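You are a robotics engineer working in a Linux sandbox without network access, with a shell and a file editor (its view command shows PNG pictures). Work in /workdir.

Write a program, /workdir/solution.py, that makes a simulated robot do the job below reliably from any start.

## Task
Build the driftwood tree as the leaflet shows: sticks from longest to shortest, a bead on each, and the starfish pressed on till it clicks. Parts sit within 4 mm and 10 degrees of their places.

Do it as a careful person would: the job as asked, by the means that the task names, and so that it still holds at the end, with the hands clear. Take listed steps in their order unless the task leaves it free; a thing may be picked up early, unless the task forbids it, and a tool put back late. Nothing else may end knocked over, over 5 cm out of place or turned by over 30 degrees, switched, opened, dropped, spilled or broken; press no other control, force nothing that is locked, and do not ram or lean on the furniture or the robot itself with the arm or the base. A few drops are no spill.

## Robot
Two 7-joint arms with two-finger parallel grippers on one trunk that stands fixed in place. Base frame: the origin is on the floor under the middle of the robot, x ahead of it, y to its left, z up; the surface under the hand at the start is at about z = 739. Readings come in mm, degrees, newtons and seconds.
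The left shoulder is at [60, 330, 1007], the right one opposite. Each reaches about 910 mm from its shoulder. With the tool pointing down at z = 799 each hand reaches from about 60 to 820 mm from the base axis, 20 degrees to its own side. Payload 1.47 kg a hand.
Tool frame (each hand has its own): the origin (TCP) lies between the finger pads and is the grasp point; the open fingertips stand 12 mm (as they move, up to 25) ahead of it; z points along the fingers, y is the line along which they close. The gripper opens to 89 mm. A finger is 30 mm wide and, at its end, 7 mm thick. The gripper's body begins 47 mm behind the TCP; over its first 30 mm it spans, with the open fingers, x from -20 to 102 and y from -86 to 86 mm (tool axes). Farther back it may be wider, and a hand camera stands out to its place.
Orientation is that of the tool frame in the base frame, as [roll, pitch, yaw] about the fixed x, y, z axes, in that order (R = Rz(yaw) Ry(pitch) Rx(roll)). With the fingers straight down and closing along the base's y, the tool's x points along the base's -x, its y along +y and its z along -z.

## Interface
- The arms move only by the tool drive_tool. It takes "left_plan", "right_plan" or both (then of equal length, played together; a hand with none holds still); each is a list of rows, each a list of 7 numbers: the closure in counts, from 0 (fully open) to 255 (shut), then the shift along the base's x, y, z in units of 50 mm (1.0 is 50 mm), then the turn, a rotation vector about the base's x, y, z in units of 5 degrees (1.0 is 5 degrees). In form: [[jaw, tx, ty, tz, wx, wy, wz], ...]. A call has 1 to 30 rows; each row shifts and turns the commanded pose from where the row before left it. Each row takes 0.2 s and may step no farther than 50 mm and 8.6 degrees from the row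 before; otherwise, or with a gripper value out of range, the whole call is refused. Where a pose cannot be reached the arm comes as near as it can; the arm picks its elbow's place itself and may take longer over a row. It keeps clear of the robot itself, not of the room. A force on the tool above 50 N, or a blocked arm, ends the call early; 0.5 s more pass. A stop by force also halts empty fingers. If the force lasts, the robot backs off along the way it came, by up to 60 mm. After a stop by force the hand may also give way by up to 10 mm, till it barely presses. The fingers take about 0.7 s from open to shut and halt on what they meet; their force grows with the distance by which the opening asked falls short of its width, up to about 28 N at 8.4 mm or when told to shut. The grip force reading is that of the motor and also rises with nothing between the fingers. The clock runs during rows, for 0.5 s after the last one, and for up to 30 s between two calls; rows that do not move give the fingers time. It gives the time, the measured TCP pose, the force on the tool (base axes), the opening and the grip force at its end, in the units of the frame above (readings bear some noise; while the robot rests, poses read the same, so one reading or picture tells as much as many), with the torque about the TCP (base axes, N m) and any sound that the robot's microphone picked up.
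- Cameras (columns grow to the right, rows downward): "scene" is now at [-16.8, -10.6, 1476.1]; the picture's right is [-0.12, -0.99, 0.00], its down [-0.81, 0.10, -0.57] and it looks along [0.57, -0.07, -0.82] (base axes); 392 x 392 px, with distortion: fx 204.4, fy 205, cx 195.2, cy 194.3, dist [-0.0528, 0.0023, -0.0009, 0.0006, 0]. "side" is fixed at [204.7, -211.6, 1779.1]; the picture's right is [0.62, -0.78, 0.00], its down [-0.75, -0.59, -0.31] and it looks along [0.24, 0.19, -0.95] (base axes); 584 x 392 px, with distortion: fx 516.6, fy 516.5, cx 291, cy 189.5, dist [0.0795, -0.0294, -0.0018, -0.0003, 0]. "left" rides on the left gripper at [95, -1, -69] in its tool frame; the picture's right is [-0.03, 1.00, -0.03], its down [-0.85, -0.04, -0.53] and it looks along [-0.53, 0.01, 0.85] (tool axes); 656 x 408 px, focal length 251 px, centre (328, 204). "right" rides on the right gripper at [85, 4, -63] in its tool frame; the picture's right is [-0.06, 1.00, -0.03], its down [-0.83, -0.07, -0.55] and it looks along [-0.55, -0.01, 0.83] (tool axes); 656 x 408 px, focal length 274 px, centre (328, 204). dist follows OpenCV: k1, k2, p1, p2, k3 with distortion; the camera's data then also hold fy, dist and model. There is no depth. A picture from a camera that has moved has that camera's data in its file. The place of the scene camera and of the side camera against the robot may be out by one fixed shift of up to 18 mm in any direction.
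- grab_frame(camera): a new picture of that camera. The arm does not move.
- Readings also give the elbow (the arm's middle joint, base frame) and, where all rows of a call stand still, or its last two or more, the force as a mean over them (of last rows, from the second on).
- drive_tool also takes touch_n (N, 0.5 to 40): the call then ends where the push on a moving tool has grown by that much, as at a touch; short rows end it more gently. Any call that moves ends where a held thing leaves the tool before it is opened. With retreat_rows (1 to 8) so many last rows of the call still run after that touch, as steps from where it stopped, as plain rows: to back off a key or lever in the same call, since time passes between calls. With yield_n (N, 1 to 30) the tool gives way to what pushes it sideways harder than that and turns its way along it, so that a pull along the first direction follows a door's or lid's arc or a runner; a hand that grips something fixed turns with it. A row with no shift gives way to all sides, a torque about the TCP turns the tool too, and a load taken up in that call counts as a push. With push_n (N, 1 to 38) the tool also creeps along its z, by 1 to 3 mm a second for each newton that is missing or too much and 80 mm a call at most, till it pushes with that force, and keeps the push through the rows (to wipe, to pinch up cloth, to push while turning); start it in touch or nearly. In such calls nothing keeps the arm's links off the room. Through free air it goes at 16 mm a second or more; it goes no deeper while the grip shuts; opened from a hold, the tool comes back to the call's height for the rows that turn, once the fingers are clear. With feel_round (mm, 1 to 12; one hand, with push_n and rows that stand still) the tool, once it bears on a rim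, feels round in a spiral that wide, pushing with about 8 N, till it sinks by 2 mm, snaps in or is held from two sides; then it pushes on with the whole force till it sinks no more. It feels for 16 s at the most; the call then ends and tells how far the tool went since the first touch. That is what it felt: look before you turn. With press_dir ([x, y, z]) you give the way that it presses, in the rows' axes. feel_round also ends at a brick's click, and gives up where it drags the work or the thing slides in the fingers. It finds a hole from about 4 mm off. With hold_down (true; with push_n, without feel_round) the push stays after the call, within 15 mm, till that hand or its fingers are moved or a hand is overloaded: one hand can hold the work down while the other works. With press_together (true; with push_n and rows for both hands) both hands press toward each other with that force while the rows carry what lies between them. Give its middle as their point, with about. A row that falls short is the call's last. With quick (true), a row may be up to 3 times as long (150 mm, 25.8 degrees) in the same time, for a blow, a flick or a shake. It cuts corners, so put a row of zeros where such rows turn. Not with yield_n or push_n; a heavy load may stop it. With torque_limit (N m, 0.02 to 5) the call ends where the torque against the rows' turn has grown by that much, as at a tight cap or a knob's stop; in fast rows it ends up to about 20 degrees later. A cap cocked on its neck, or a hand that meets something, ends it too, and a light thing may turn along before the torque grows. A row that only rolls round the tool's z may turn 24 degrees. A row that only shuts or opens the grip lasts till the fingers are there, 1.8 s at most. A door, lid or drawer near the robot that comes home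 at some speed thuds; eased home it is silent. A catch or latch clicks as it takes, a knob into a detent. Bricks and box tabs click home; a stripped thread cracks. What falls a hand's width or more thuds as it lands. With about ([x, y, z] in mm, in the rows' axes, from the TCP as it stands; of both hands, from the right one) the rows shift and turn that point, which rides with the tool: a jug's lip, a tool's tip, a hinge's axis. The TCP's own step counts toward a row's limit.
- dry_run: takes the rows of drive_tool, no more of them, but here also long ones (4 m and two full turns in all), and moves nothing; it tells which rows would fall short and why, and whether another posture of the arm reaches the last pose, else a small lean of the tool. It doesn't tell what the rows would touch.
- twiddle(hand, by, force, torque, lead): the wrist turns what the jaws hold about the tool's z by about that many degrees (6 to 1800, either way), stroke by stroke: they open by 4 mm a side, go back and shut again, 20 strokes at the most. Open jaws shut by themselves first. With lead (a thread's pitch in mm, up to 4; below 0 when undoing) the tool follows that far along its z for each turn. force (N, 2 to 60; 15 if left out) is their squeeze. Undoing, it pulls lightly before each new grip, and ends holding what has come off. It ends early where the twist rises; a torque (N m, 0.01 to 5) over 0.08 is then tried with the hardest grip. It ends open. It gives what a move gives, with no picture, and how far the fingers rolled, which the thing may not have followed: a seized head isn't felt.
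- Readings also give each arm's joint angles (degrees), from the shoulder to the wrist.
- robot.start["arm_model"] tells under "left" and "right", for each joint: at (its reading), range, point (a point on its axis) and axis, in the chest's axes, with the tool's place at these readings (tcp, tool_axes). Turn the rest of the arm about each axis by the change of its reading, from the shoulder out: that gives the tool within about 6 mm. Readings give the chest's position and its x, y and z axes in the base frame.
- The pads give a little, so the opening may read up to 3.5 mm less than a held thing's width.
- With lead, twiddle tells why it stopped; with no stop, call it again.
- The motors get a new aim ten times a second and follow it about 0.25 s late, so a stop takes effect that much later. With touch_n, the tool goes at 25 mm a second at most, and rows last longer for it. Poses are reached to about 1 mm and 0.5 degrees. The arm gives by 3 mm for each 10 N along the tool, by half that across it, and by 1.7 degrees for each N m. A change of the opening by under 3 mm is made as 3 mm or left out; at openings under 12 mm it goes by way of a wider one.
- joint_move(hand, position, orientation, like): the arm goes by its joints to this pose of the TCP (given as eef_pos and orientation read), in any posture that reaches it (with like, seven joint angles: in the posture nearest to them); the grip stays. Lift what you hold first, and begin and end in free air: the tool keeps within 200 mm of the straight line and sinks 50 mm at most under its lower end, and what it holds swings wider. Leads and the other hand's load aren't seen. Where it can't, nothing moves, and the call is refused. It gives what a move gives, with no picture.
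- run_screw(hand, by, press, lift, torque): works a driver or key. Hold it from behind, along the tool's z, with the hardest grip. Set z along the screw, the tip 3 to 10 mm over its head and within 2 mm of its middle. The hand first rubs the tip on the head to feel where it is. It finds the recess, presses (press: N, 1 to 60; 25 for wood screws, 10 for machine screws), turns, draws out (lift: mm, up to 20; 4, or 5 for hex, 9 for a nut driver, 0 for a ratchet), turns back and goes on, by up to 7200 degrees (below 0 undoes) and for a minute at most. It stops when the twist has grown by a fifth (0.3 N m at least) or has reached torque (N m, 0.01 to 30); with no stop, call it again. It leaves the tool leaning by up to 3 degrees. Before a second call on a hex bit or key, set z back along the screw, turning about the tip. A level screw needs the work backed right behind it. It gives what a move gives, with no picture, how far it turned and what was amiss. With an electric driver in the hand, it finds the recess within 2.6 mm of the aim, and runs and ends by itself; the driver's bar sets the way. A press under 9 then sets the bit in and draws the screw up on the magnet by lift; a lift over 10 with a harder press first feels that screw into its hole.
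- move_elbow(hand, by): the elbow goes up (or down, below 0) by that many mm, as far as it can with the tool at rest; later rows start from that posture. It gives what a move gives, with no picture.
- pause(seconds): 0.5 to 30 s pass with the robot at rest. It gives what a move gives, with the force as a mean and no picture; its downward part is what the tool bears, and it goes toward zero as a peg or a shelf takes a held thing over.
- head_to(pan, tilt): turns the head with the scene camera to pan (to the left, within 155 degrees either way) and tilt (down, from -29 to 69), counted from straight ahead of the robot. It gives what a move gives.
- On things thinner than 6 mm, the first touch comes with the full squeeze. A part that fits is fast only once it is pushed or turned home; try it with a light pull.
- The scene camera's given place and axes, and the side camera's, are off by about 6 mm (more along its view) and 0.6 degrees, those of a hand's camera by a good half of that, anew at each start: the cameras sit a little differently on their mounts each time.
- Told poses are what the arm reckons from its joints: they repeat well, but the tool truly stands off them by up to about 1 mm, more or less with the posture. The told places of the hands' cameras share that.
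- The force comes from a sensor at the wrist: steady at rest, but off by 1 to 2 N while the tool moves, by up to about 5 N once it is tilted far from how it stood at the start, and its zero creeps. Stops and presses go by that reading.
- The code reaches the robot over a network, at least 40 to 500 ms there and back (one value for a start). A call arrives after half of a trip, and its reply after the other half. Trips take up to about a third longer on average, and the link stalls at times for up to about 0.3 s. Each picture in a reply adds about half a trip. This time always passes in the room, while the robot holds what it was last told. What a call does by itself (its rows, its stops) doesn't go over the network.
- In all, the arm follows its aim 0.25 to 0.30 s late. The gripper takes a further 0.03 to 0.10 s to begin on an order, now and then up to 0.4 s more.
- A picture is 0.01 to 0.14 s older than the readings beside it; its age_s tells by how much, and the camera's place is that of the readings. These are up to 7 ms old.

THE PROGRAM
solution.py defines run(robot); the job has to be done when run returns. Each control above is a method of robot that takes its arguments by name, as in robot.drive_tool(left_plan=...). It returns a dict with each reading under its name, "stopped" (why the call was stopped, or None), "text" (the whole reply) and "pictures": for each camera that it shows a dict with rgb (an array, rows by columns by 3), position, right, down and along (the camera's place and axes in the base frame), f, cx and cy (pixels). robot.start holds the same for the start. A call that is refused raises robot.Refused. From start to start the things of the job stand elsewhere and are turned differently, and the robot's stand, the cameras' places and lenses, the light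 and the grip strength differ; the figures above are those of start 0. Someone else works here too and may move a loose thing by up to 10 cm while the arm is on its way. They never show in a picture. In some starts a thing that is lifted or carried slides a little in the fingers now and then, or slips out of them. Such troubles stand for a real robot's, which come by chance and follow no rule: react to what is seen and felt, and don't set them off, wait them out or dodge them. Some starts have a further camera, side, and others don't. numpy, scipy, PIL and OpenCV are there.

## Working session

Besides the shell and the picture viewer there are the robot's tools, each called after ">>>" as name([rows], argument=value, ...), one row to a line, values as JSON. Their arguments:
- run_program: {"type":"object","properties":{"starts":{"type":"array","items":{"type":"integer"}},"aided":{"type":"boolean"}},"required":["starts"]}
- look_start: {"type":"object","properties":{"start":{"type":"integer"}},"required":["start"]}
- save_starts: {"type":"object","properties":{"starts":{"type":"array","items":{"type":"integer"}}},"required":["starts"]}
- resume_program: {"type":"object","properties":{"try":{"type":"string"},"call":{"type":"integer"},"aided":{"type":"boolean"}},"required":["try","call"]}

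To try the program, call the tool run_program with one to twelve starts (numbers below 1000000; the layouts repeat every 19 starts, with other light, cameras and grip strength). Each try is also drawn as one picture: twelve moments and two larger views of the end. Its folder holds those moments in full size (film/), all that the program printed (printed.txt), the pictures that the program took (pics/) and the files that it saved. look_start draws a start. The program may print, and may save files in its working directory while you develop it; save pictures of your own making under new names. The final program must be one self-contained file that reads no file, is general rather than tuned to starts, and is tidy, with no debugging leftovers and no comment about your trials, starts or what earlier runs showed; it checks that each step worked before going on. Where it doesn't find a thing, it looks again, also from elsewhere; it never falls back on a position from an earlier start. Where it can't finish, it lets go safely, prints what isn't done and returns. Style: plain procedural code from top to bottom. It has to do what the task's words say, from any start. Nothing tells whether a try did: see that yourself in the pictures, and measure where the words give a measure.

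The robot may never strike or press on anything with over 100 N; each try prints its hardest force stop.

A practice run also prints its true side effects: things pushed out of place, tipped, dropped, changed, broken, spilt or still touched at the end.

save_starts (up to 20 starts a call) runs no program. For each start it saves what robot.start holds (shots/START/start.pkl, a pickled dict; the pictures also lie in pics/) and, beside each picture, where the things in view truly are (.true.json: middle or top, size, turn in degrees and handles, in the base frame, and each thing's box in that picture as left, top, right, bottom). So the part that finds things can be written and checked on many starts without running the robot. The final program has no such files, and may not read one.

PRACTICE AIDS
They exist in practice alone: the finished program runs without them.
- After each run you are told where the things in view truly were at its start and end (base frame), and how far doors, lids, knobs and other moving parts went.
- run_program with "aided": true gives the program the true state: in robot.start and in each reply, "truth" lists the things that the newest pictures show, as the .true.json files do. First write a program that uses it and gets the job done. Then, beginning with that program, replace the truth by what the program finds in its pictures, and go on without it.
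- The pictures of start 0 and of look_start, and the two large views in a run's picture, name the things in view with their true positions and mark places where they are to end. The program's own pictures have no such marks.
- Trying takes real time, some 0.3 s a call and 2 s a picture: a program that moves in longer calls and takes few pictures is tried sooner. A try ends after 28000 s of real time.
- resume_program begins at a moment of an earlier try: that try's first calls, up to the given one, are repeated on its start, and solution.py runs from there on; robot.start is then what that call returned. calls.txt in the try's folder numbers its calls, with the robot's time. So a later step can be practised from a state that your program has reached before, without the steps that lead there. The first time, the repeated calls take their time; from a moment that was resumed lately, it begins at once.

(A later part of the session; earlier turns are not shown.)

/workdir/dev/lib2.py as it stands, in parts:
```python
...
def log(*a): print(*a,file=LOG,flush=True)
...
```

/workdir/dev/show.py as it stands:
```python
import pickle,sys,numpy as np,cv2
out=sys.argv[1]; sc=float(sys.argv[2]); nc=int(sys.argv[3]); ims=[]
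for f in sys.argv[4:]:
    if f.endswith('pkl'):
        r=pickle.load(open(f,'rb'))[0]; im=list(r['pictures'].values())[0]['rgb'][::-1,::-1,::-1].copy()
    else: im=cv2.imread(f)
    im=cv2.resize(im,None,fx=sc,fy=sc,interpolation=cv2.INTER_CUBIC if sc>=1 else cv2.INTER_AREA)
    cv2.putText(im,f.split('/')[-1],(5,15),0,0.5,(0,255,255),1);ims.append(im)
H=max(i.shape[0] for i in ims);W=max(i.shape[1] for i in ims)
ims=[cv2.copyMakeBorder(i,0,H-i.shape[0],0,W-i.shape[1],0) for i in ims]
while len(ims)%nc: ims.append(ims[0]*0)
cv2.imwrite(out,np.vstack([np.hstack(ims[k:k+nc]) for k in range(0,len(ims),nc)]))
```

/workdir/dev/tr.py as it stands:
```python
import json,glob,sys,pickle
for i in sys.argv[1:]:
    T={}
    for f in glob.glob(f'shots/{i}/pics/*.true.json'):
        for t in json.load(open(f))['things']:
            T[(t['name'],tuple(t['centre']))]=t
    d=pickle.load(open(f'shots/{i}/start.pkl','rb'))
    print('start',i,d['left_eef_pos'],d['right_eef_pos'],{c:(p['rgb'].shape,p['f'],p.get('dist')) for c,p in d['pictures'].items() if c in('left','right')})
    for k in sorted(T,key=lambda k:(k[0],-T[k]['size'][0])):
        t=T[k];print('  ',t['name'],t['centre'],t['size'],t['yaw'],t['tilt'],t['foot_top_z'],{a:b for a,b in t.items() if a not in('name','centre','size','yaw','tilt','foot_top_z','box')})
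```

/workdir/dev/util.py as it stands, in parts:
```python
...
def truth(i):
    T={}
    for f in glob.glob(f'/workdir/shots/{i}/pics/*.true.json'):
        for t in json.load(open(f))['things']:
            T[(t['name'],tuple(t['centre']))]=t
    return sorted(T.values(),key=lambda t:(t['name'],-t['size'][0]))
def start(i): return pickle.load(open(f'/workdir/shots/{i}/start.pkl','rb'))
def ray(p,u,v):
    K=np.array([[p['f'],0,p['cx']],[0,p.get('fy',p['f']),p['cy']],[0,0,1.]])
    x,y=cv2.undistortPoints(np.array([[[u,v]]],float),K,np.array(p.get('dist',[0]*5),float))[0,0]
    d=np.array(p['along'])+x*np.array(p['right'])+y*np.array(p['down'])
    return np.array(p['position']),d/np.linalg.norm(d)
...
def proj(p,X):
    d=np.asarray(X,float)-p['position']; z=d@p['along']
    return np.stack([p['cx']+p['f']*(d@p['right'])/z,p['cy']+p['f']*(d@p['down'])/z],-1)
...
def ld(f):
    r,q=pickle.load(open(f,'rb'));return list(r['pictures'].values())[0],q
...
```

```bash
cd /workdir; ls runs; ls runs/010_start0 runs/010_start0/pics; cat runs/010_start0/log.txt | head -40; cat runs/010_start0/pics/*left*.json | head -60
```

```text
002_start1
004_start0
005_start0
006_start0
007_start0
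008_start0
009_start0
010_start0
010_start1
010_start10
010_start11
010_start2
010_start3
010_start4
010_start5
010_start6
010_start7
010_start8
010_start9
runs/010_start0:
calls.txt
film
film.png
log.txt
pics
printed.txt
solution.py

runs/010_start0/pics:
000_left.json
000_left.png
000_right.json
000_right.png
000_scene.json
000_scene.png
000_side.json
000_side.png
006_left.json
006_left.png
009_left.json
009_left.png
011_left.json
011_left.png
014_left.json
014_left.png
017_right.json
017_right.png
020_right.json
020_right.png
023_right.json
023_right.png
025_right.json
025_right.png
028_right.json
028_right.png
mv l [ 383.4   79.6 1110. ] err [-0.4  0.3 -0.3] [ 0.  -0.  -0.1] F [0.0, -0.1, -0.1] w 88.8 [  48  -13   -9  107   -2   86 -140] 1.2  
mv r [ 387.2 -352.5 1110. ] err [-0.4  0.7  0.7] [-0.  0.  0.] F [0.2, 0.1, -0.3] w 88.8 [  73  -51  -44  117  -34  103 -146] 2.6  
mv r [ 370. -400. 1110.] err [0.1 0.7 0.8] [ 0.1  0.3 -0.2] F [0.2, -0.2, -0.1] w 88.8 [  62  -41  -55  108  -15  107 -116] 5.1  
mv l [ 397.7  226.1 1103.8] err [-0.2 -0.1  0.2] [-0.1  0.   0.1] F [0.1, -0.2, -0.2] w 88.8 [  32  -20  -23  114   13   92 -110] 8.0  
mv l [ 427.2   74.8 1103.6] err [-0.1  1.   0.3] [0.1 0.2 0. ] F [0.1, -0.4, -0.2] w 88.8 [ 26 -31   1 138  34  41 -52] 11.6  
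mv l [ 559.5  230.  1104.1] err [0.3 0.1 0.6] [-0.2 -0.3  0.1] F [0.1, -0.2, -0.1] w 88.8 [-12 -18  22 124   1  41  11] 15.2  
mv l [ 379.7  329.6 1104.1] err [-0.3 -0.4 -0.3] [-0.1 -0.3  0.3] F [0.0, -0.1, -0.1] w 88.8 [-22 -53  27 141  -2  67  50] 18.4  
mv l [ 400.  470. 1100.] err [0.  0.7 0.1] [-0.3 -0.3  0.1] F [0.5, -0.3, 0.0] w 88.8 [ -4 -42 -18 138  -4  59 -18] 21.3  
mv r [ 397.7 -226.1 1103.8] err [-0.5  0.9  0.2] [-0.2  0.1 -0. ] F [0.0, -0.5, -0.1] w 88.8 [ 68 -31 -48 114  -1  90 -95] 23.4  
mv r [ 427.2  -74.8 1103.6] err [-0.3  0.1  0.2] [-0.1 -0.  -0.1] F [0.5, -0.5, 0.0] w 88.8 [ 52 -34 -20 140  13  35 -37] 26.9  
mv r [ 559.5 -230.  1104.1] err [0.2 0.5 0.9] [-0.  -0.1 -0.1] F [0.1, 0.6, 0.1] w 88.8 [ 15 -16  -1 124 -12  42  20] 30.4  
mv r [ 379.7 -329.6 1104.1] err [-0.3  0.7  0.7] [ 0.1  0.1 -0.3] F [0.2, 0.9, 0.1] w 88.8 [  1 -46  13 140 -20  71  66] 33.6  
mv r [ 564. -106. 1100.] err [-0.3  1.   1. ] [ 0.   0.1 -0.1] F [0.0, 1.0, 0.4] w 88.8 [-16 -18  38 132 -67  13  86] 37.0  
{"position": [287.5, 78.2, 1130.1], "right": [0.0328, 0.9991, 0.0278], "down": [0.8477, -0.0425, 0.5288], "along": [0.5295, 0.0061, -0.8483], "f": 251.0, "cx": 328.0, "cy": 204.0, "age_s": 0.026}{"position": [366.9, 170.6, 1202.6], "right": [-0.8455, 0.5339, 0.0154], "down": [0.5283, 0.8317, 0.171], "along": [0.0785, 0.1527, -0.9851], "f": 251.0, "cx": 328.0, "cy": 204.0, "age_s": 0.042}{"position": [441.6, 53.6, 1218.5], "right": [-0.8861, -0.4634, 0.0023], "down": [-0.4569, 0.873, -0.1709], "along": [0.0771, -0.1525, -0.9853], "f": 251.0, "cx": 328.0, "cy": 204.0, "age_s": 0.042}{"position": [604.5, 231.2, 1212.9], "right": [-0.0424, -0.999, 0.0108], "down": [-0.999, 0.0423, -0.0055], "along": [0.005, -0.011, -0.9999], "f": 251.0, "cx": 328.0, "cy": 204.0, "age_s": 0.028}{"position":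 [407.4, 365.1, 1212.4], "right": [0.7406, -0.6718, 0.0124], "down": [-0.6718, -0.7407, -0.0011], "along": [0.01, -0.0076, -0.9999], "f": 251.0, "cx": 328.0, "cy": 204.0, "age_s": 0.019}
```

```bash
cd /workdir; python dev/show.py view/a.png 0.75 3 runs/010_start0/pics/0{06,09,11,14}_left.png runs/010_start0/pics/0{17,20,23,25,28}_right.png; python dev/tr.py 0; grep -l "reach" runs/010_*/log.txt; grep -h "reach" runs/010_*/log.txt | cut -c1-300
```

```text
start 0 [383.4, 79.6, 1062.7] [387.2, -352.5, 1073.6] {'right': ((408, 656, 3), 274.4, None), 'left': ((408, 656, 3), 251.0, None)}
   driftwood stick [625.0, 208.0, 747.0] [200.0, 27.0, 16.0] -4.0 0 [739.0, 755.0] {}
   driftwood stick [437.0, 72.0, 747.0] [176.0, 25.0, 16.0] -103.0 0 [739.0, 755.0] {}
   driftwood stick [528.0, 74.0, 747.0] [152.0, 25.0, 16.0] -124.0 0 [739.0, 755.0] {}
   driftwood stick [622.0, -266.0, 747.0] [129.0, 24.0, 16.0] -116.0 0 [739.0, 755.0] {}
   driftwood stick [364.0, 75.0, 747.0] [105.0, 27.0, 16.0] -90.0 0 [739.0, 755.0] {}
   driftwood stick [470.0, -198.0, 747.0] [81.0, 25.0, 16.0] 171.0 0 [739.0, 755.0] {}
   driftwood stick [660.0, 120.0, 747.0] [57.0, 27.0, 16.0] 4.0 0 [739.0, 755.0] {}
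   sea glass bead [446.0, -260.0, 745.0] [21.0, 21.0, 11.0] -138.0 0 [739.0, 750.0] {}
   sea glass bead [578.0, -377.0, 745.0] [21.0, 21.0, 11.0] -44.0 0 [739.0, 750.0] {}
   sea glass bead [377.0, -373.0, 745.0] [21.0, 21.0, 11.0] -166.0 0 [739.0, 750.0] {}
   sea glass bead [455.0, -89.0, 745.0] [21.0, 21.0, 11.0] 159.0 0 [739.0, 750.0] {}
   sea glass bead [665.0, -50.0, 745.0] [21.0, 21.0, 11.0] -161.0 0 [739.0, 750.0] {}
   sea glass bead [656.0, -87.0, 745.0] [21.0, 21.0, 11.0] 90.0 0 [739.0, 750.0] {}
   sea glass bead [671.0, -361.0, 745.0] [21.0, 21.0, 11.0] 53.0 0 [739.0, 750.0] {}
   starfish topper [452.0, -313.0, 788.0] [61.0, 15.0, 71.0] 10.0 0 [752.0, 824.0] {}
   stone tree base [559.0, -106.0, 862.0] [126.0, 108.0, 247.0] -113.0 0 [739.0, 986.0] {}
runs/010_start10/log.txt
runs/010_start8/log.txt
mv r [ 397.7 -226.1 1103.8] err [ -5.3 -35.    1.4] [-0.4 -0.1  1.9] F [-0.2, -0.7, -0.2] w 88.7 [-122  -79   41  102   60  154  175] 18.4  {'right hand out of reach, approached as far as the arm can': "row 5 (row 5: the arm would meet the robot's body; short by 35.0 mm and 2.0 degrees)"}
mv r [ 427.2  -74.8 1103.6] err [ -35.  -186.2    1.7] [-21.4  -0.4  61.2] F [0.1, -0.7, -0.2] w 88.7 [-122  -79   41  102   60  155  175] 19.2  {'right hand out of reach, approached as far as the arm can': "row 1 (row 1: the arm would meet the robot's body; short by 17.0 mm and 7.0 degrees)"}
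mv r [ 559.5 -230.  1104.1] err [-167.2  -31.     1.2] [-11.1   6.1 121.5] F [-0.2, -0.7, -0.2] w 88.7 [-122  -79   41  102   60  154  175] 20.1  {'right hand out of reach, approached as far as the arm can': "row 1 (row 1: the arm would meet the robot's body; short by 23.0 mm and 7.0 degrees)"}
mv r [ 522.  -43. 1100.] err [-248.6 -195.2    3.1] [-45.6  27.5  83.4] F [0.3, 0.2, -0.3] w 88.7 [-140  -97   10  122   23  171  145] 23.9  {'right hand out of reach, approached as far as the arm can': "row 4 (row 4: the arm would meet the robot's body; short by 6.0 mm and 1.0 degrees)"}
mv l [ 397.7  226.1 1103.8] err [6.6 8.1 0.9] [ 2.6 -2.  -8.6] F [0.1, 0.0, -0.2] w 88.8 [-120  -80   40  100   64  154  175] 7.3  {'left hand out of reach, approached as far as the arm can': "row 9 (row 9: the arm would meet the robot's body; short by 8.0 mm and 7.0 degrees)"}
mv l [ 427.2   74.8 1103.6] err [-23.1 159.3   1.3] [ 24.6  -2.1 -67.6] F [0.2, 0.1, 0.2] w 88.8 [-120  -80   40  100   64  154  175] 8.5  {'left hand out of reach, approached as far as the arm can': "row 1 (row 1: the arm would meet the robot's body; short by 17.0 mm and 7.0 degrees)"}
mv l [ 559.5  230.  1104.1] err [-155.4    4.1    0.8] [  15.     7.  -127.9] F [0.1, -0.1, -0.2] w 88.8 [-120  -80   40  100   64  154  175] 9.6  {'left hand out of reach, approached as far as the arm can': "row 1 (row 1: the arm would meet the robot's body; short by 23.0 mm and 7.0 degrees)"}
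mv r [ 467.  175. 1100.] err [ -24.8 -141.4    1.5] [  1.2   8.4 -14.1] F [0.5, 0.7, 1.4] w 88.8 [-38 -55  74 118  12  46  53] 27.6  {'right hand out of reach, approached as far as the arm can': "row 10 (row 10: the arm would meet the robot's body; short by 26.0 mm and 3.0 degrees)"}
```

View /workdir/view/a.png

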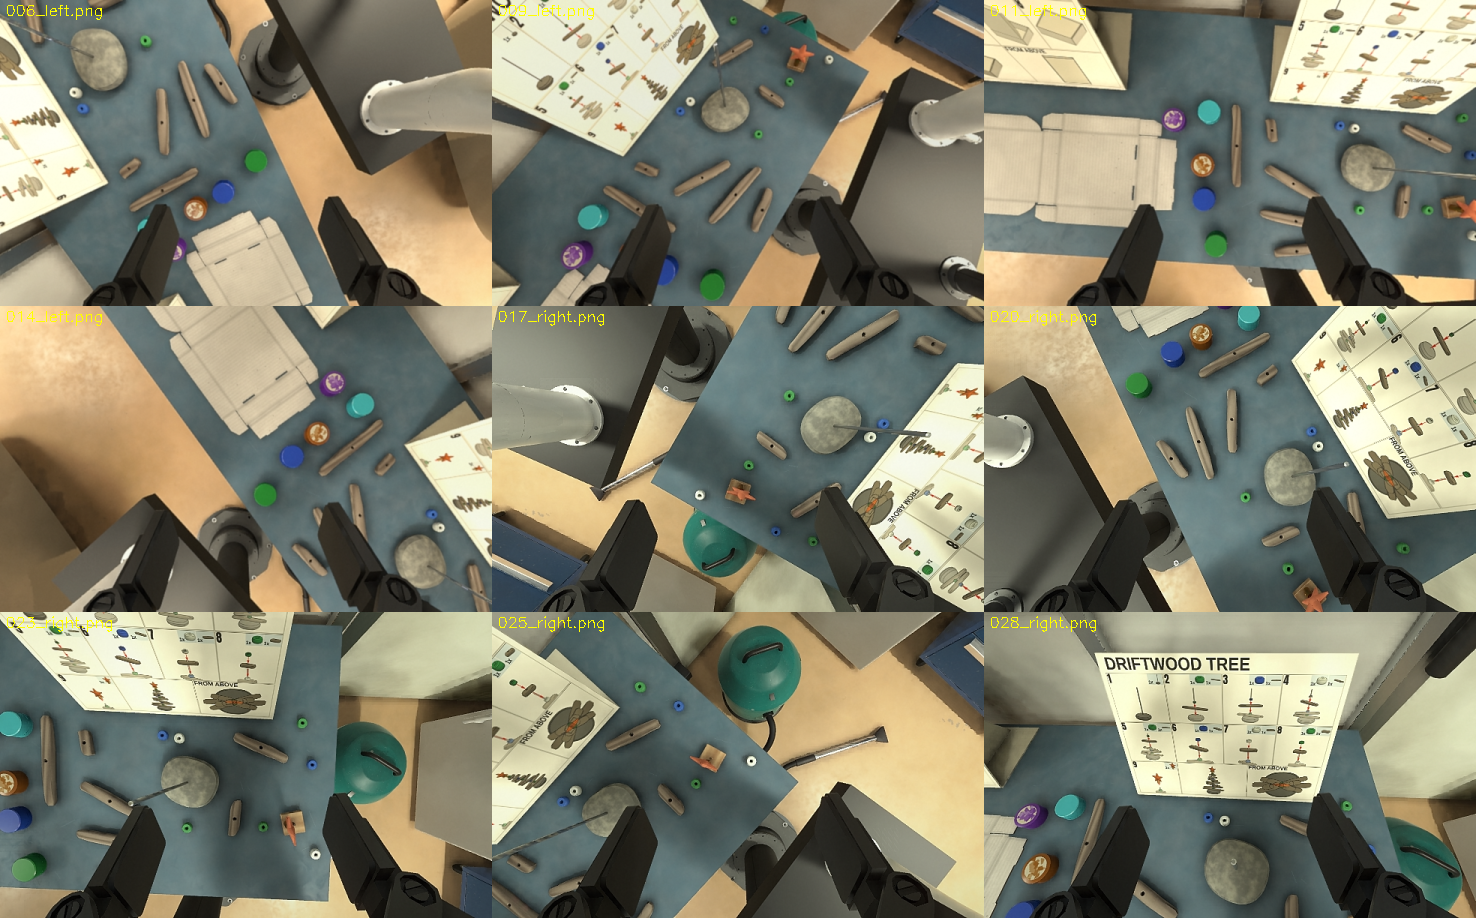

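View /workdir/start0/pics/000_side.png

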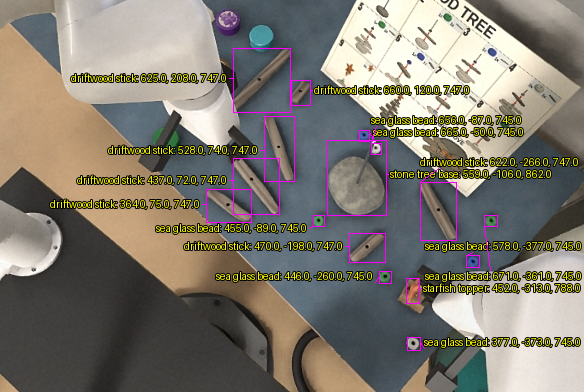

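```bash
cd /workdir; cat > /tmp/a.py <<'E'
import sys;sys.path.insert(0,'dev')
from util import *
for i in list(range(21))+[38,57]:
    d=start(i)
    print(i,[ (np.round(d[h+'_eef_pos']).astype(int).tolist(),round(d[h+'_orientation'][2]),np.round(d[h+'_joint angles']).astype(int).tolist()) for h in('left','right')], list(d['pictures']))
d=start(0);print(json.dumps(d['arm_model'])[:2500]); print([k for k in d])
E
python /tmp/a.py; head -4 runs/010_start8/log.txt;  head -4 runs/010_start10/log.txt
```

```text
0 [([383, 80, 1063], 180, [48, -14, -9, 116, -2, 78, -140]), ([387, -352, 1074], -180, [72, -54, -46, 124, -36, 98, -145])] ['scene', 'right', 'left', 'side']
1 [([439, 146, 1042], -180, [48, -12, -20, 116, -4, 75, -150]), ([358, -160, 1092], 180, [61, -29, -23, 121, -11, 86, -139])] ['scene', 'right', 'left', 'side']
2 [([454, 280, 1022], -180, [88, -44, -61, 121, -38, 85, -140]), ([443, -138, 1006], 180, [65, -12, -36, 121, -7, 69, -147])] ['scene', 'right', 'left', 'side']
3 [([408, 217, 1038], -180, [70, -31, -42, 126, -20, 79, -143]), ([431, -168, 1022], -180, [66, -18, -37, 122, -12, 73, -146])] ['scene', 'right', 'left', 'side']
4 [([431, 169, 1063], -180, [52, -16, -25, 116, -7, 79, -150]), ([423, -186, 1086], -180, [94, -35, -53, 113, -27, 90, -133])] ['scene', 'right', 'left', 'side']
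5 [([441, 240, 1026], -180, [73, -28, -49, 123, -22, 77, -147]), ([370, -127, 1078], -180, [57, -22, -19, 120, -7, 82, -140])] ['scene', 'right', 'left', 'side']
6 [([434, 161, 1035], -180, [51, -15, -23, 120, -6, 74, -150]), ([434, -160, 1030], -180, [66, -17, -37, 120, -10, 74, -146])] ['scene', 'right', 'left', 'side']
7 [([404, 226, 1085], 180, [41, -25, -19, 120, -8, 84, -155]), ([454, -91, 1049], -180, [26, -4, 5, 108, 0, 76, -149])] ['scene', 'right', 'left', 'side']
8 [([443, 282, 1031], 180, [-59, -34, 52, 123, 27, 80, 163]), ([456, -81, 1021], 180, [26, -2, 6, 110, 0, 72, -148])] ['scene', 'right', 'left', 'side']
9 [([447, 121, 1021], 180, [44, -8, -15, 116, -2, 72, -150]), ([402, -230, 1055], -180, [64, -32, -37, 125, -19, 82, -146])] ['scene', 'right', 'left', 'side']
10 [([534, 84, 1027], 180, [3, 12, 28, 94, -6, 76, -148]), ([462, -443, 1045], -180, [-68, -18, 45, 116, 13, 77, 153])] ['scene', 'right', 'left', 'side']
11 [([349, 178, 1103], 180, [51, -31, -17, 122, -8, 88, -143]), ([424, -185, 1078], 180, [94, -35, -54, 114, -27, 88, -133])] ['scene', 'right', 'left', 'side']
12 [([449, 110, 1055], -180, [36, -6, -6, 109, -1, 77, -150]), ([441, -301, 999], -180, [76, -39, -57, 128, -33, 78, -147])] ['scene', 'right', 'left', 'side']
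13 [([378, 102, 1090], 180, [50, -17, -12, 114, -4, 83, -141]), ([483, -360, 1064], -180, [84, -40, -64, 110, -35, 90, -154])] ['scene', 'right', 'left', 'side']
14 [([410, 214, 1044], 180, [71, -31, -41, 125, -20, 80, -143]), ([432, -167, 1009], 180, [66, -18, -38, 124, -12, 71, -146])] ['scene', 'right', 'left', 'side']
15 [([359, 157, 1098], 180, [50, -26, -15, 120, -7, 86, -143]), ([366, -139, 1105], 180, [59, -24, -20, 116, -8, 87, -140])] ['scene', 'right', 'left', 'side']
16 [([461, 30, 993], 180, [24, 5, 13, 106, -1, 69, -142]), ([457, -449, 1051], 180, [-69, -19, 45, 116, 14, 78, 152])] ['scene', 'right', 'left', 'side']
17 [([383, 260, 1107], 180, [35, -29, -16, 120, -8, 88, -159]), ([390, -37, 1048], 180, [37, -7, 5, 112, 1, 76, -139])] ['scene', 'right', 'left', 'side']
18 [([421, 284, 1046], 180, [-56, -38, 47, 125, 27, 84, 162]), ([449, -114, 1008], 180, [31, -6, -2, 117, 0, 69, -151])] ['scene', 'right', 'left', 'side']
19 [([389, 42, 1065], -180, [45, -8, -4, 110, 0, 78, -138]), ([458, -410, 1056], -180, [-62, -21, 43, 117, 14, 79, 156])] ['scene', 'right', 'left', 'side']
20 [([452, 204, 1065], 180, [74, -21, -48, 114, -15, 81, -149]), ([365, -143, 1078], 180, [57, -25, -20, 122, -9, 83, -140])] ['scene', 'right', 'left', 'side']
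38 [([386, 67, 1054], 180, [37, -12, 2, 115, 0, 77, -141]), ([414, -337, 1069], 180, [67, -42, -47, 122, -30, 90, -152])] ['scene', 'right', 'left', 'side']
57 [([389, 44, 1075], 180, [36, -8, 4, 108, 1, 80, -140]), ([391, -351, 1098], 180, [86, -62, -46, 117, -42, 109, -137])] ['scene', 'right', 'left', 'side']
{"left": {"at": [48.41, -13.86, -9.36, 115.53, -2.28, 78.16, -140.25], "range": [[-175.0, 175.0], [-116.0, 118.0], [-175.0, 175.0], [-3.0, 181.0], [-175.0, 175.0], [-95.0, 178.0], [-175.0, 175.0]], "point": [[60.0, 330.0, 0.0], [60.0, 330.0, 0.0], [13.4, 382.5, 284.5], [53.2, 350.6, 296.9], [324.9, 128.2, 302.4], [324.9, 128.2, 302.4], [383.3, 79.6, 205.4]], "axis": [[0.0, 0.0, -1.0], [0.7479, 0.6638, 0.0], [0.1591, -0.1792, -0.9709], [0.6332, 0.773, -0.039], [-0.7521, 0.6263, 0.2051], [0.64, 0.7684, 0.0], [-0.0001, 0.0001, 1.0]], "slides": [false, false, false, false, false, false, false], "tcp": [383.4, 79.6, 55.6], "tool_axes": [[-1.0, 0.0006, -0.0001], [0.0006, 1.0, -0.0001], [0.0001, -0.0001, -1.0]]}, "right": {"at": [72.05, -54.29, -45.73, 123.68, -35.99, 98.53, -144.97], "range": [[-175.0, 175.0], [-116.0, 118.0], [-175.0, 175.0], [-3.0, 181.0], [-175.0, 175.0], [-95.0, 178.0], [-175.0, 175.0]], "point": [[60.0, -330.0, 0.0], [60.0, -330.0, 0.0], [-13.3, -556.3, 171.0], [29.0, -547.6, 200.8], [325.0, -395.9, 313.5], [325.0, -395.9, 313.5], [387.3, -352.3, 216.5]], "axis": [[0.0, 0.0, 1.0], [-0.9513, 0.3083, 0.0], [-0.2503, -0.7724, 0.5837], [-0.5352, 0.6128, 0.5814], [0.8102, 0.5672, 0.148], [-0.5736, 0.8192, 0.0002], [-0.0003, 0.0, -1.0]], "slides": [false, false, false, false, false, false, false], "tcp": [387.2, -352.3, 66.7], "tool_axes": [[-1.0, 0.0005, 0.0003], [0.0005, 1.0, 0.0], [-0.0003, 0.0, -1.0]]}}
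['stopped', 'text', 'time_s', 'left_eef_pos', 'left_orientation', 'left_contact_force', 'left_moment', 'left_gripper_width', 'left_grip_force', 'left_joint angles', 'left_elbow', 'right_eef_pos', 'right_orientation', 'right_contact_force', 'right_moment', 'right_gripper_width', 'right_grip_force', 'right_joint angles', 'right_elbow', 'chest position', 'chest axes', 'head pan, tilt', 'pictures', 'arm_model']
mv l [ 442.8  281.8 1110. ] err [-0.5  0.2  0.7] [ 0.  -0.1  0.2] F [-0.3, 0.1, -0.4] w 88.8 [-60 -32  49 110  23  92 165] 1.1  
mv r [ 455.6  -80.8 1110. ] err [ 0.3  0.2 -0.8] [-0.   0.  -0.1] F [0.0, 0.0, -0.2] w 88.8 [  26   -2    6   95    0   86 -148] 2.4  
mv r [ 370. -400. 1110.] err [0.2 0.3 0. ] [ 0.1  0.1 -0.1] F [-0.4, -0.2, -0.5] w 88.8 [   4  -17  -21  109    6  104 -144] 4.9  
mv l [ 397.7  226.1 1103.8] err [6.6 8.1 0.9] [ 2.6 -2.  -8.6] F [0.1, 0.0, -0.2] w 88.8 [-120  -80   40  100   64  154  175] 7.3  {'left hand out of reach, approached as far as the arm can': "row 9 (row 9: the arm would meet the robot's body; short by 8.0 mm and 7.0 degrees)"}
mv l [ 534.1   84.2 1110. ] err [-0.2  0.3  0.1] [-0.  0. -0.] F [0.5, -0.2, -0.2] w 88.7 [   4   14   28   78   -6   90 -148] 1.2  
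mv r [ 462.2 -443.3 1110. ] err [-0.3 -1.3 -0.1] [0.1 0.  0. ] F [0.0, -0.1, -0.4] w 88.7 [-68 -16  44 105  11  87 154] 2.2  
mv r [ 370. -400. 1110.] err [-0.4 -0.1 -0.2] [ 0.1 -0.1 -0.1] F [-0.2, -0.6, -0.4] w 88.7 [-108  -44   55  105   34  121  175] 4.4  
mv l [ 397.7  226.1 1103.8] err [-0.6  0.1  0.2] [-0.  -0.1 -0.1] F [0.2, -0.2, 0.7] w 88.7 [ -11  -18   12  113   23   96 -120] 7.0  
```

```bash
cd /workdir
python dev/show.py view/a.png 0.8 3 $(for i in 1 2 3 4 5 6 7 9 11; do ls runs/010_start$i/pics/*right.png | tail -1; done)
```

```text
(no output)
```

View /workdir/view/a.png

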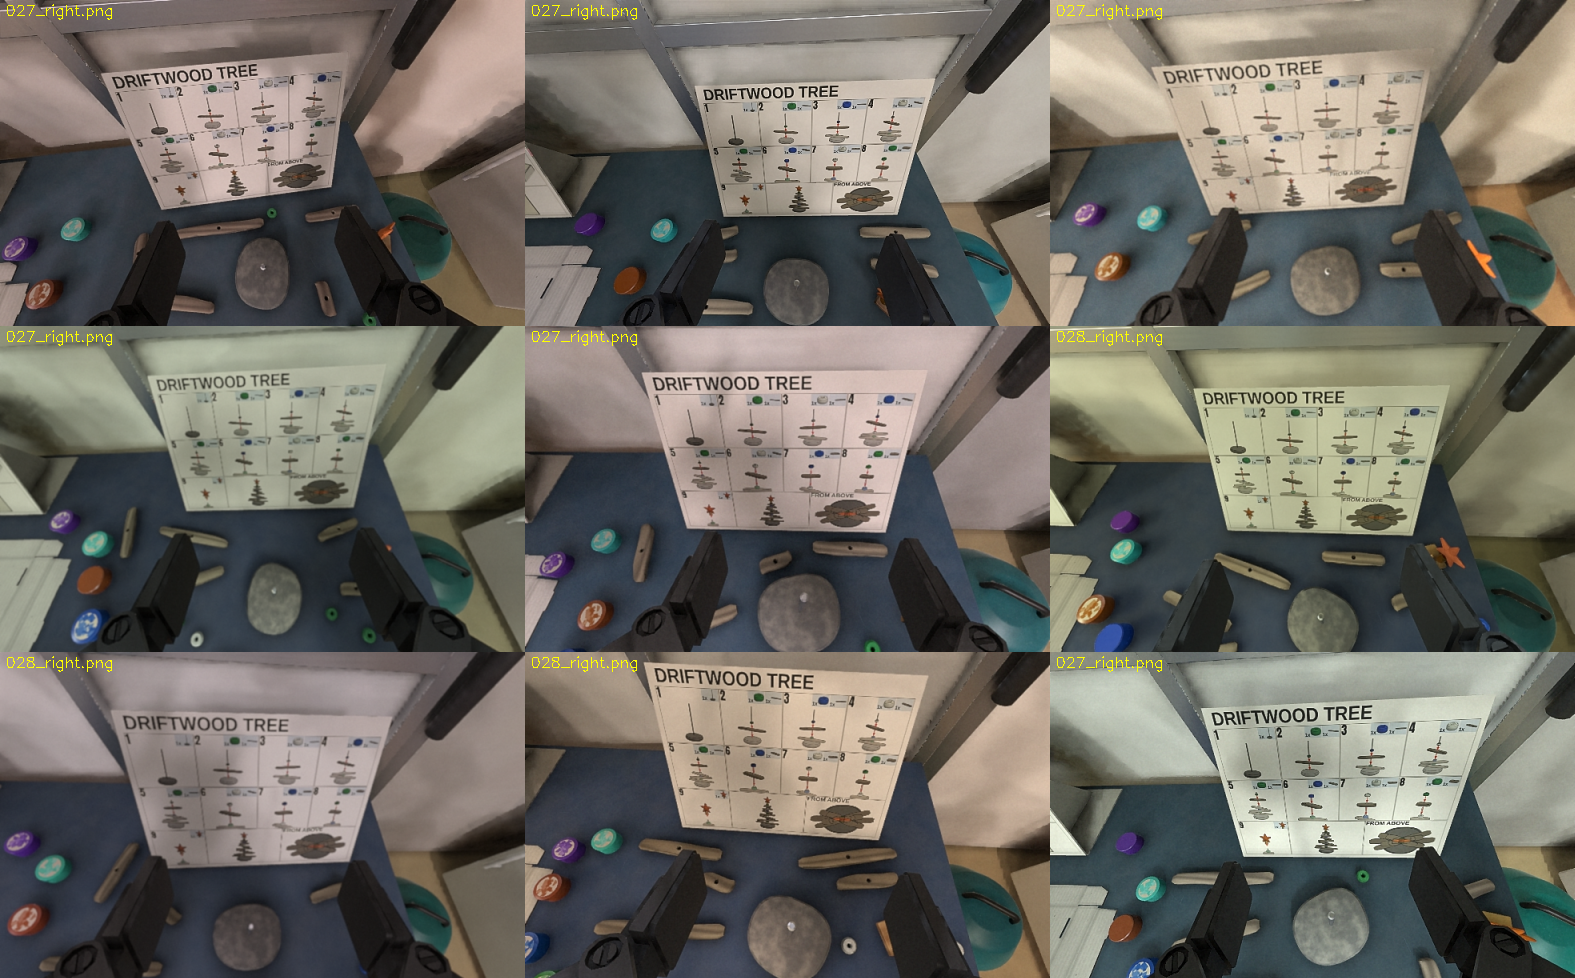

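```bash
cd /workdir; cat >> dev/util.py <<'E'
def pic(f):
    p=json.load(open(f[:-4]+'.json')); p={k:(np.array(v) if isinstance(v,list) else v) for k,v in p.items()}
    p['rgb']=cv2.imread(f)[:,:,::-1].copy(); return p
E
cat > /tmp/a.py <<'E'
import sys;sys.path.insert(0,'dev')
from util import *
C={1:[(103,73),(347,52),(331,186),(161,209)],2:[(695,86),(934,79),(899,214),(724,215)],3:[(1154,67),(1432,50),(1407,205),(1211,215)],
4:[(149,376),(385,363),(353,508),(187,511)],5:[(643,373),(927,369),(886,532),(688,528)],6:[(1194,389),(1449,385),(1412,535),(1227,532)],
7:[(111,709),(392,715),(345,863),(156,868)],9:[(644,662),(928,674),(881,840),(680,827)],11:[(1201,708),(1466,694),(1426,856),(1239,856)]}
ims=[]
for k,(i,c) in enumerate(C.items()):
    p=pic(sorted(glob.glob(f'runs/010_start{i}/pics/*right.png'))[-1])
    c=(np.array(c,float)-[525*(k%3),326*(k//3)])/.8
    T=truth(i);b=[t for t in T if 'base' in t['name']][0];tz=b['foot_top_z'][0]
    P=[]
    for u in (c[3],c[2]):
        o,d=ray(p,*u);P.append(o+d*(tz+2-o[2])/d[2])
    a=(P[1]-P[0]);W=np.linalg.norm(a);a/=W;up=np.cross([0,0,1],a)*.5+np.array([0,0,.866]);n=np.cross(a,up)
    Q=[]
    for u in (c[0],c[1]):
        o,d=ray(p,*u);X=o+d*((P[0]-o)@n)/(d@n);Q.append(((X-P[0])@a,(X-P[0])@up))
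    print(i,b['centre'],b['size'],b['yaw'],np.round(P[0]),np.round(P[1]),round(W),np.round(Q).tolist())
    H=cv2.getPerspectiveTransform(c.astype('f4'),np.float32([(0,0),(1040,0),(1040,760),(0,760)]))
    im=cv2.warpPerspective(p['rgb'][:,:,::-1].copy(),H,(1040,760),flags=cv2.INTER_CUBIC)
    ims.append(cv2.resize(im[540:760,640:1040],None,fx=1.3,fy=1.3))
cv2.imwrite('view/a.png',np.vstack([np.hstack(ims[k:k+3]) for k in (0,3,6)]))
E
python /tmp/a.py
```

```text
1 [490.0, 5.0, 860.0] [126.0, 109.0, 248.0] 171.0 [638. 239. 738.] [ 663. -183.  738.] 423 [[5.0, 300.0], [420.0, 300.0]]
2 [541.0, 76.0, 865.0] [127.0, 110.0, 250.0] -90.0 [680. 262. 742.] [ 709. -163.  742.] 426 [[-2.0, 298.0], [419.0, 300.0]]
3 [485.0, 62.0, 867.0] [127.0, 109.0, 249.0] -79.0 [603. 316. 745.] [ 635. -116.  745.] 433 [[3.0, 303.0], [420.0, 302.0]]
4 [428.0, -10.0, 868.0] [123.0, 106.0, 241.0] -16.0 [631. 206. 749.] [ 618. -217.  749.] 423 [[0.0, 304.0], [421.0, 307.0]]
5 [545.0, 29.0, 887.0] [142.0, 122.0, 279.0] -78.0 [698. 269. 750.] [ 705. -151.  750.] 419 [[-0.0, 298.0], [415.0, 301.0]]
6 [483.0, 0.0, 860.0] [126.0, 109.0, 248.0] -122.0 [680. 208. 737.] [ 637. -213.  737.] 423 [[5.0, 304.0], [425.0, 303.0]]
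7 [535.0, 101.0, 852.0] [123.0, 106.0, 242.0] -86.0 [660. 300. 733.] [ 683. -114.  733.] 415 [[-2.0, 306.0], [421.0, 310.0]]
9 [467.0, 77.0, 876.0] [141.0, 122.0, 278.0] -110.0 [653. 334. 739.] [ 667. -102.  739.] 436 [[7.0, 304.0], [430.0, 305.0]]
11 [620.0, 84.0, 879.0] [138.0, 119.0, 271.0] -69.0 [772. 278. 746.] [ 742. -125.  746.] 404 [[11.0, 299.0], [394.0, 299.0]]
```

View /workdir/view/a.png

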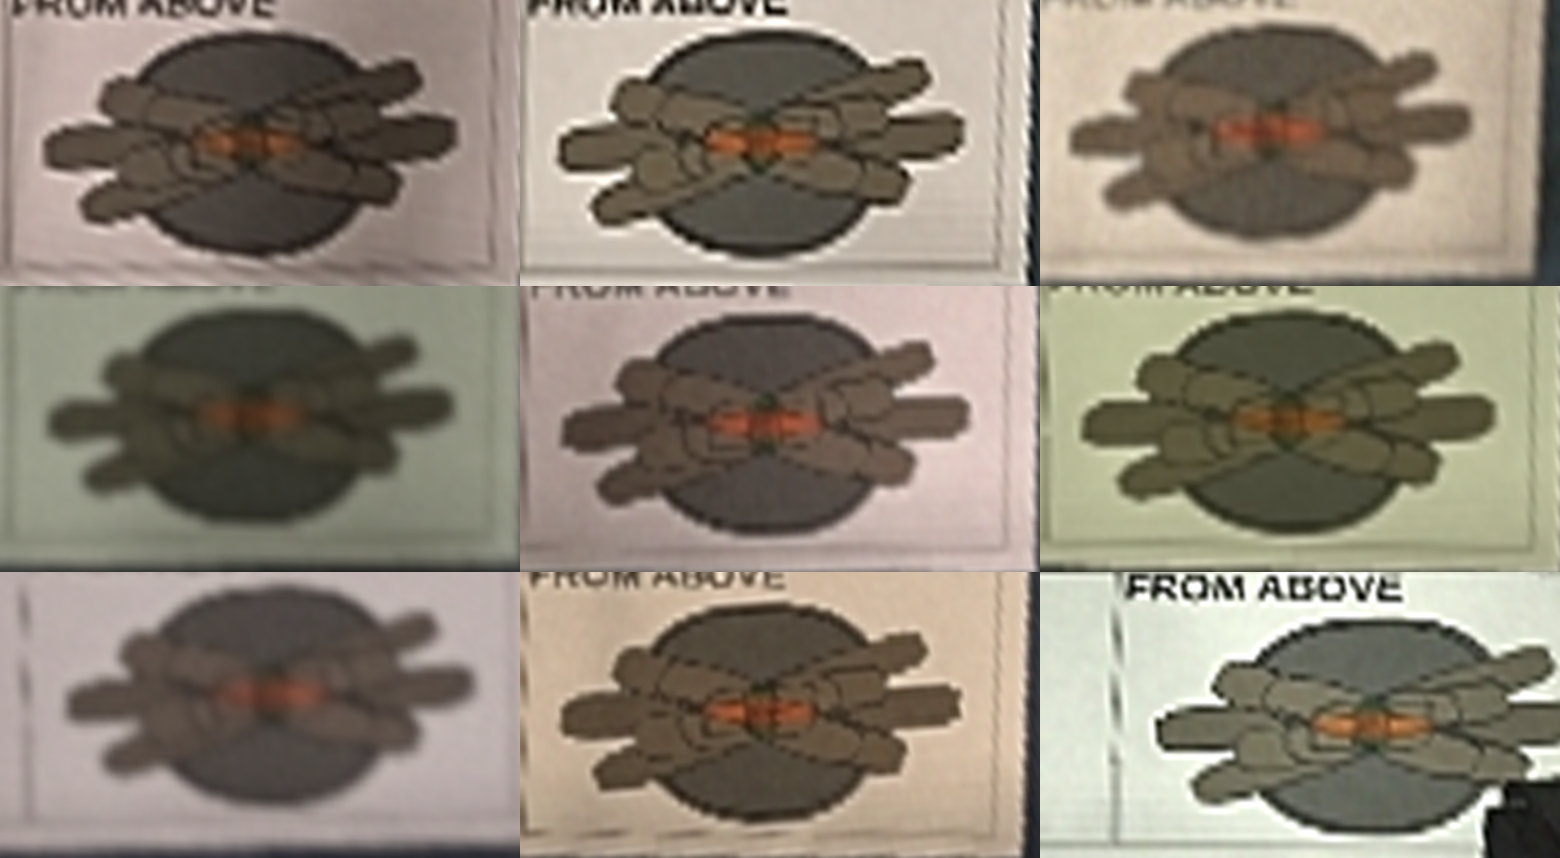

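```bash
cd /workdir
cat > /tmp/a.py <<'E'
import sys;sys.path.insert(0,'dev')
from util import *
import matplotlib
E
python /tmp/a.py 2>&1 | tail -1
cat > /tmp/a.py <<'E'
import sys;sys.path.insert(0,'dev')
from util import *
def feat(c):
    l=np.log(np.asarray(c,float)+6);return np.stack([l[...,0]-l[...,2],l[...,1]-(l[...,0]+l[...,2])/2,l.mean(-1)],-1)
im=np.full((800,1600,3),255,np.uint8)
def put(f,col):
    cv2.circle(im,(int(300+f[0]*220),int(500-f[1]*450)),2,col,-1)
    cv2.circle(im,(int(1100+f[0]*220),int(500-f[2]*300)),2,col,-1)
for x in np.arange(-1,2.1,.5):
    for o in(300,1100): cv2.line(im,(int(o+x*220),0),(int(o+x*220),800),(220,220,220) if x else (0,0,0));cv2.putText(im,str(x),(int(o+x*220),790),0,.4,(0,0,0))
for y in np.arange(-1,2.1,.25):
    cv2.line(im,(0,int(500-y*450)),(790,int(500-y*450)),(220,220,220) if y else (0,0,0));cv2.line(im,(810,int(500-y*300)),(1600,int(500-y*300)),(220,220,220) if y else (0,0,0))
for i in range(12):
    T=truth(i);b=[t for t in T if 'base' in t['name']][0];tz=b['foot_top_z'][0]
    for f in sorted(glob.glob(f'runs/010_start{i}/pics/0*_[lr]*.png'))[2:]:
        p=pic(f);rgb=p['rgb']
        def samp(X):
            uv=proj(p,X);ok=(uv[:,0]>0)&(uv[:,0]<654)&(uv[:,1]>0)&(uv[:,1]<240)
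            if ok.mean()<.3 or (len(X)<200 and not ok.all()):return None
            uv=np.round(uv[ok]).astype(int);return feat(rgb[uv[:,1],uv[:,0]])
        g=np.array([(x,y,tz) for x in range(380,620,8) for y in range(-250,300,8)]);tb=samp(g)
        if tb is None: continue
        tb=np.median(tb,0)
        if f.endswith(('23_right.png','22_right.png','11_left.png')):print(i,np.round(tb,2),end=';')
        a=np.linspace(0,6.28,16,endpoint=False);ring=np.c_[np.cos(a),np.sin(a),0*a]
        for t in T:
            c=np.array([*t['centre'][:2],t['foot_top_z'][1]])
            if 'bead' in t['name']:s=samp(c+ring*7.5);col=(200,0,0)
            elif 'stick' in t['name']:y=np.radians(t['yaw']);s=samp(c+np.linspace(-.4,.4,30)[:,None]*t['size'][0]*np.array([np.cos(y),np.sin(y),0]));col=(0,120,200)
            elif 'base' in t['name']:c[2]=tz+35;s=samp(c+ring*30);col=(100,100,100)
            else: s=samp(np.array(t['centre'])+ring*4);col=(0,0,255)
            if s is not None: put(np.median(s,0)-tb,col)
cv2.imwrite('view/a.png',im)
E
python /tmp/a.py
```

```text
ModuleNotFoundError: No module named 'matplotlib'
0 [-0.11  0.07  4.75];1 [-0.16  0.07  4.1 ];3 [-0.16  0.02  4.15];3 [-0.14  0.04  4.33];5 [-0.26  0.09  4.32];5 [-0.25 -0.02  4.37];7 [-0.2  -0.04  4.28];9 [-0.27 -0.03  4.  ];9 [-0.19 -0.03  4.22];11 [-0.22  0.01  4.2 ];11 [-0.29  0.08  4.32];
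```

View /workdir/view/a.png

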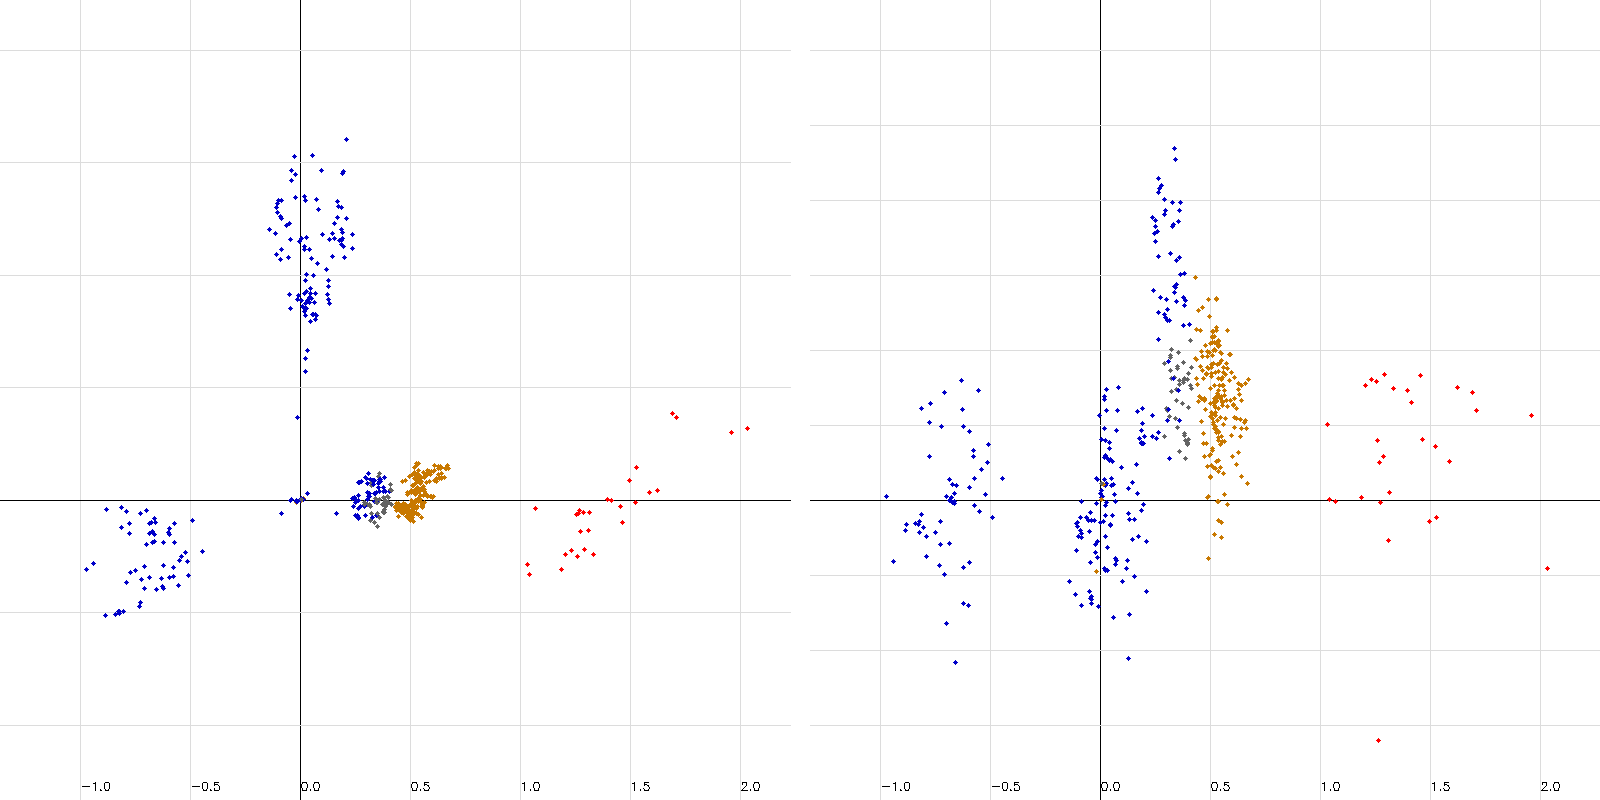

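```bash
cd /workdir
cat > /tmp/a.py <<'E'
import sys;sys.path.insert(0,'dev')
from util import *
def feat(c):
    l=np.log(cv2.GaussianBlur(np.asarray(c,'f4'),(0,0),.7)+6);return np.stack([l[...,0]-l[...,2],l[...,1]-(l[...,0]+l[...,2])/2,l.mean(-1)],-1)
ps=[pic(sorted(glob.glob(f'runs/010_start{i}/pics/*right.png'))[-3]) for i in (4,7)]+[ld(f'runs/007_start0/{n}.pkl')[0] for n in('s0','s3','b3','b5')]
o=[]
for p in ps:
    f=feat(p['rgb']);w=f[...,0]
    h,e=np.histogram(w[(w<-.08)&(f[...,2]>3.7)],40,(-.8,0));m=e[h.argmax()]+.01
    t=np.median(f[abs(w-m)<.06],0);f=f-t
    v=np.clip(np.dstack([128-f[...,0]*200,128+f[...,1]*250,128+f[...,0]*200]),0,255).astype('u1')
    o.append(cv2.resize(np.vstack([p['rgb'][:,:,::-1],v]),None,fx=.7,fy=.7,interpolation=cv2.INTER_AREA))
cv2.imwrite('view/a.png',np.vstack([np.hstack(o[:3]),np.hstack(o[3:])]))
E
python /tmp/a.py
```

```text
(no output)
```

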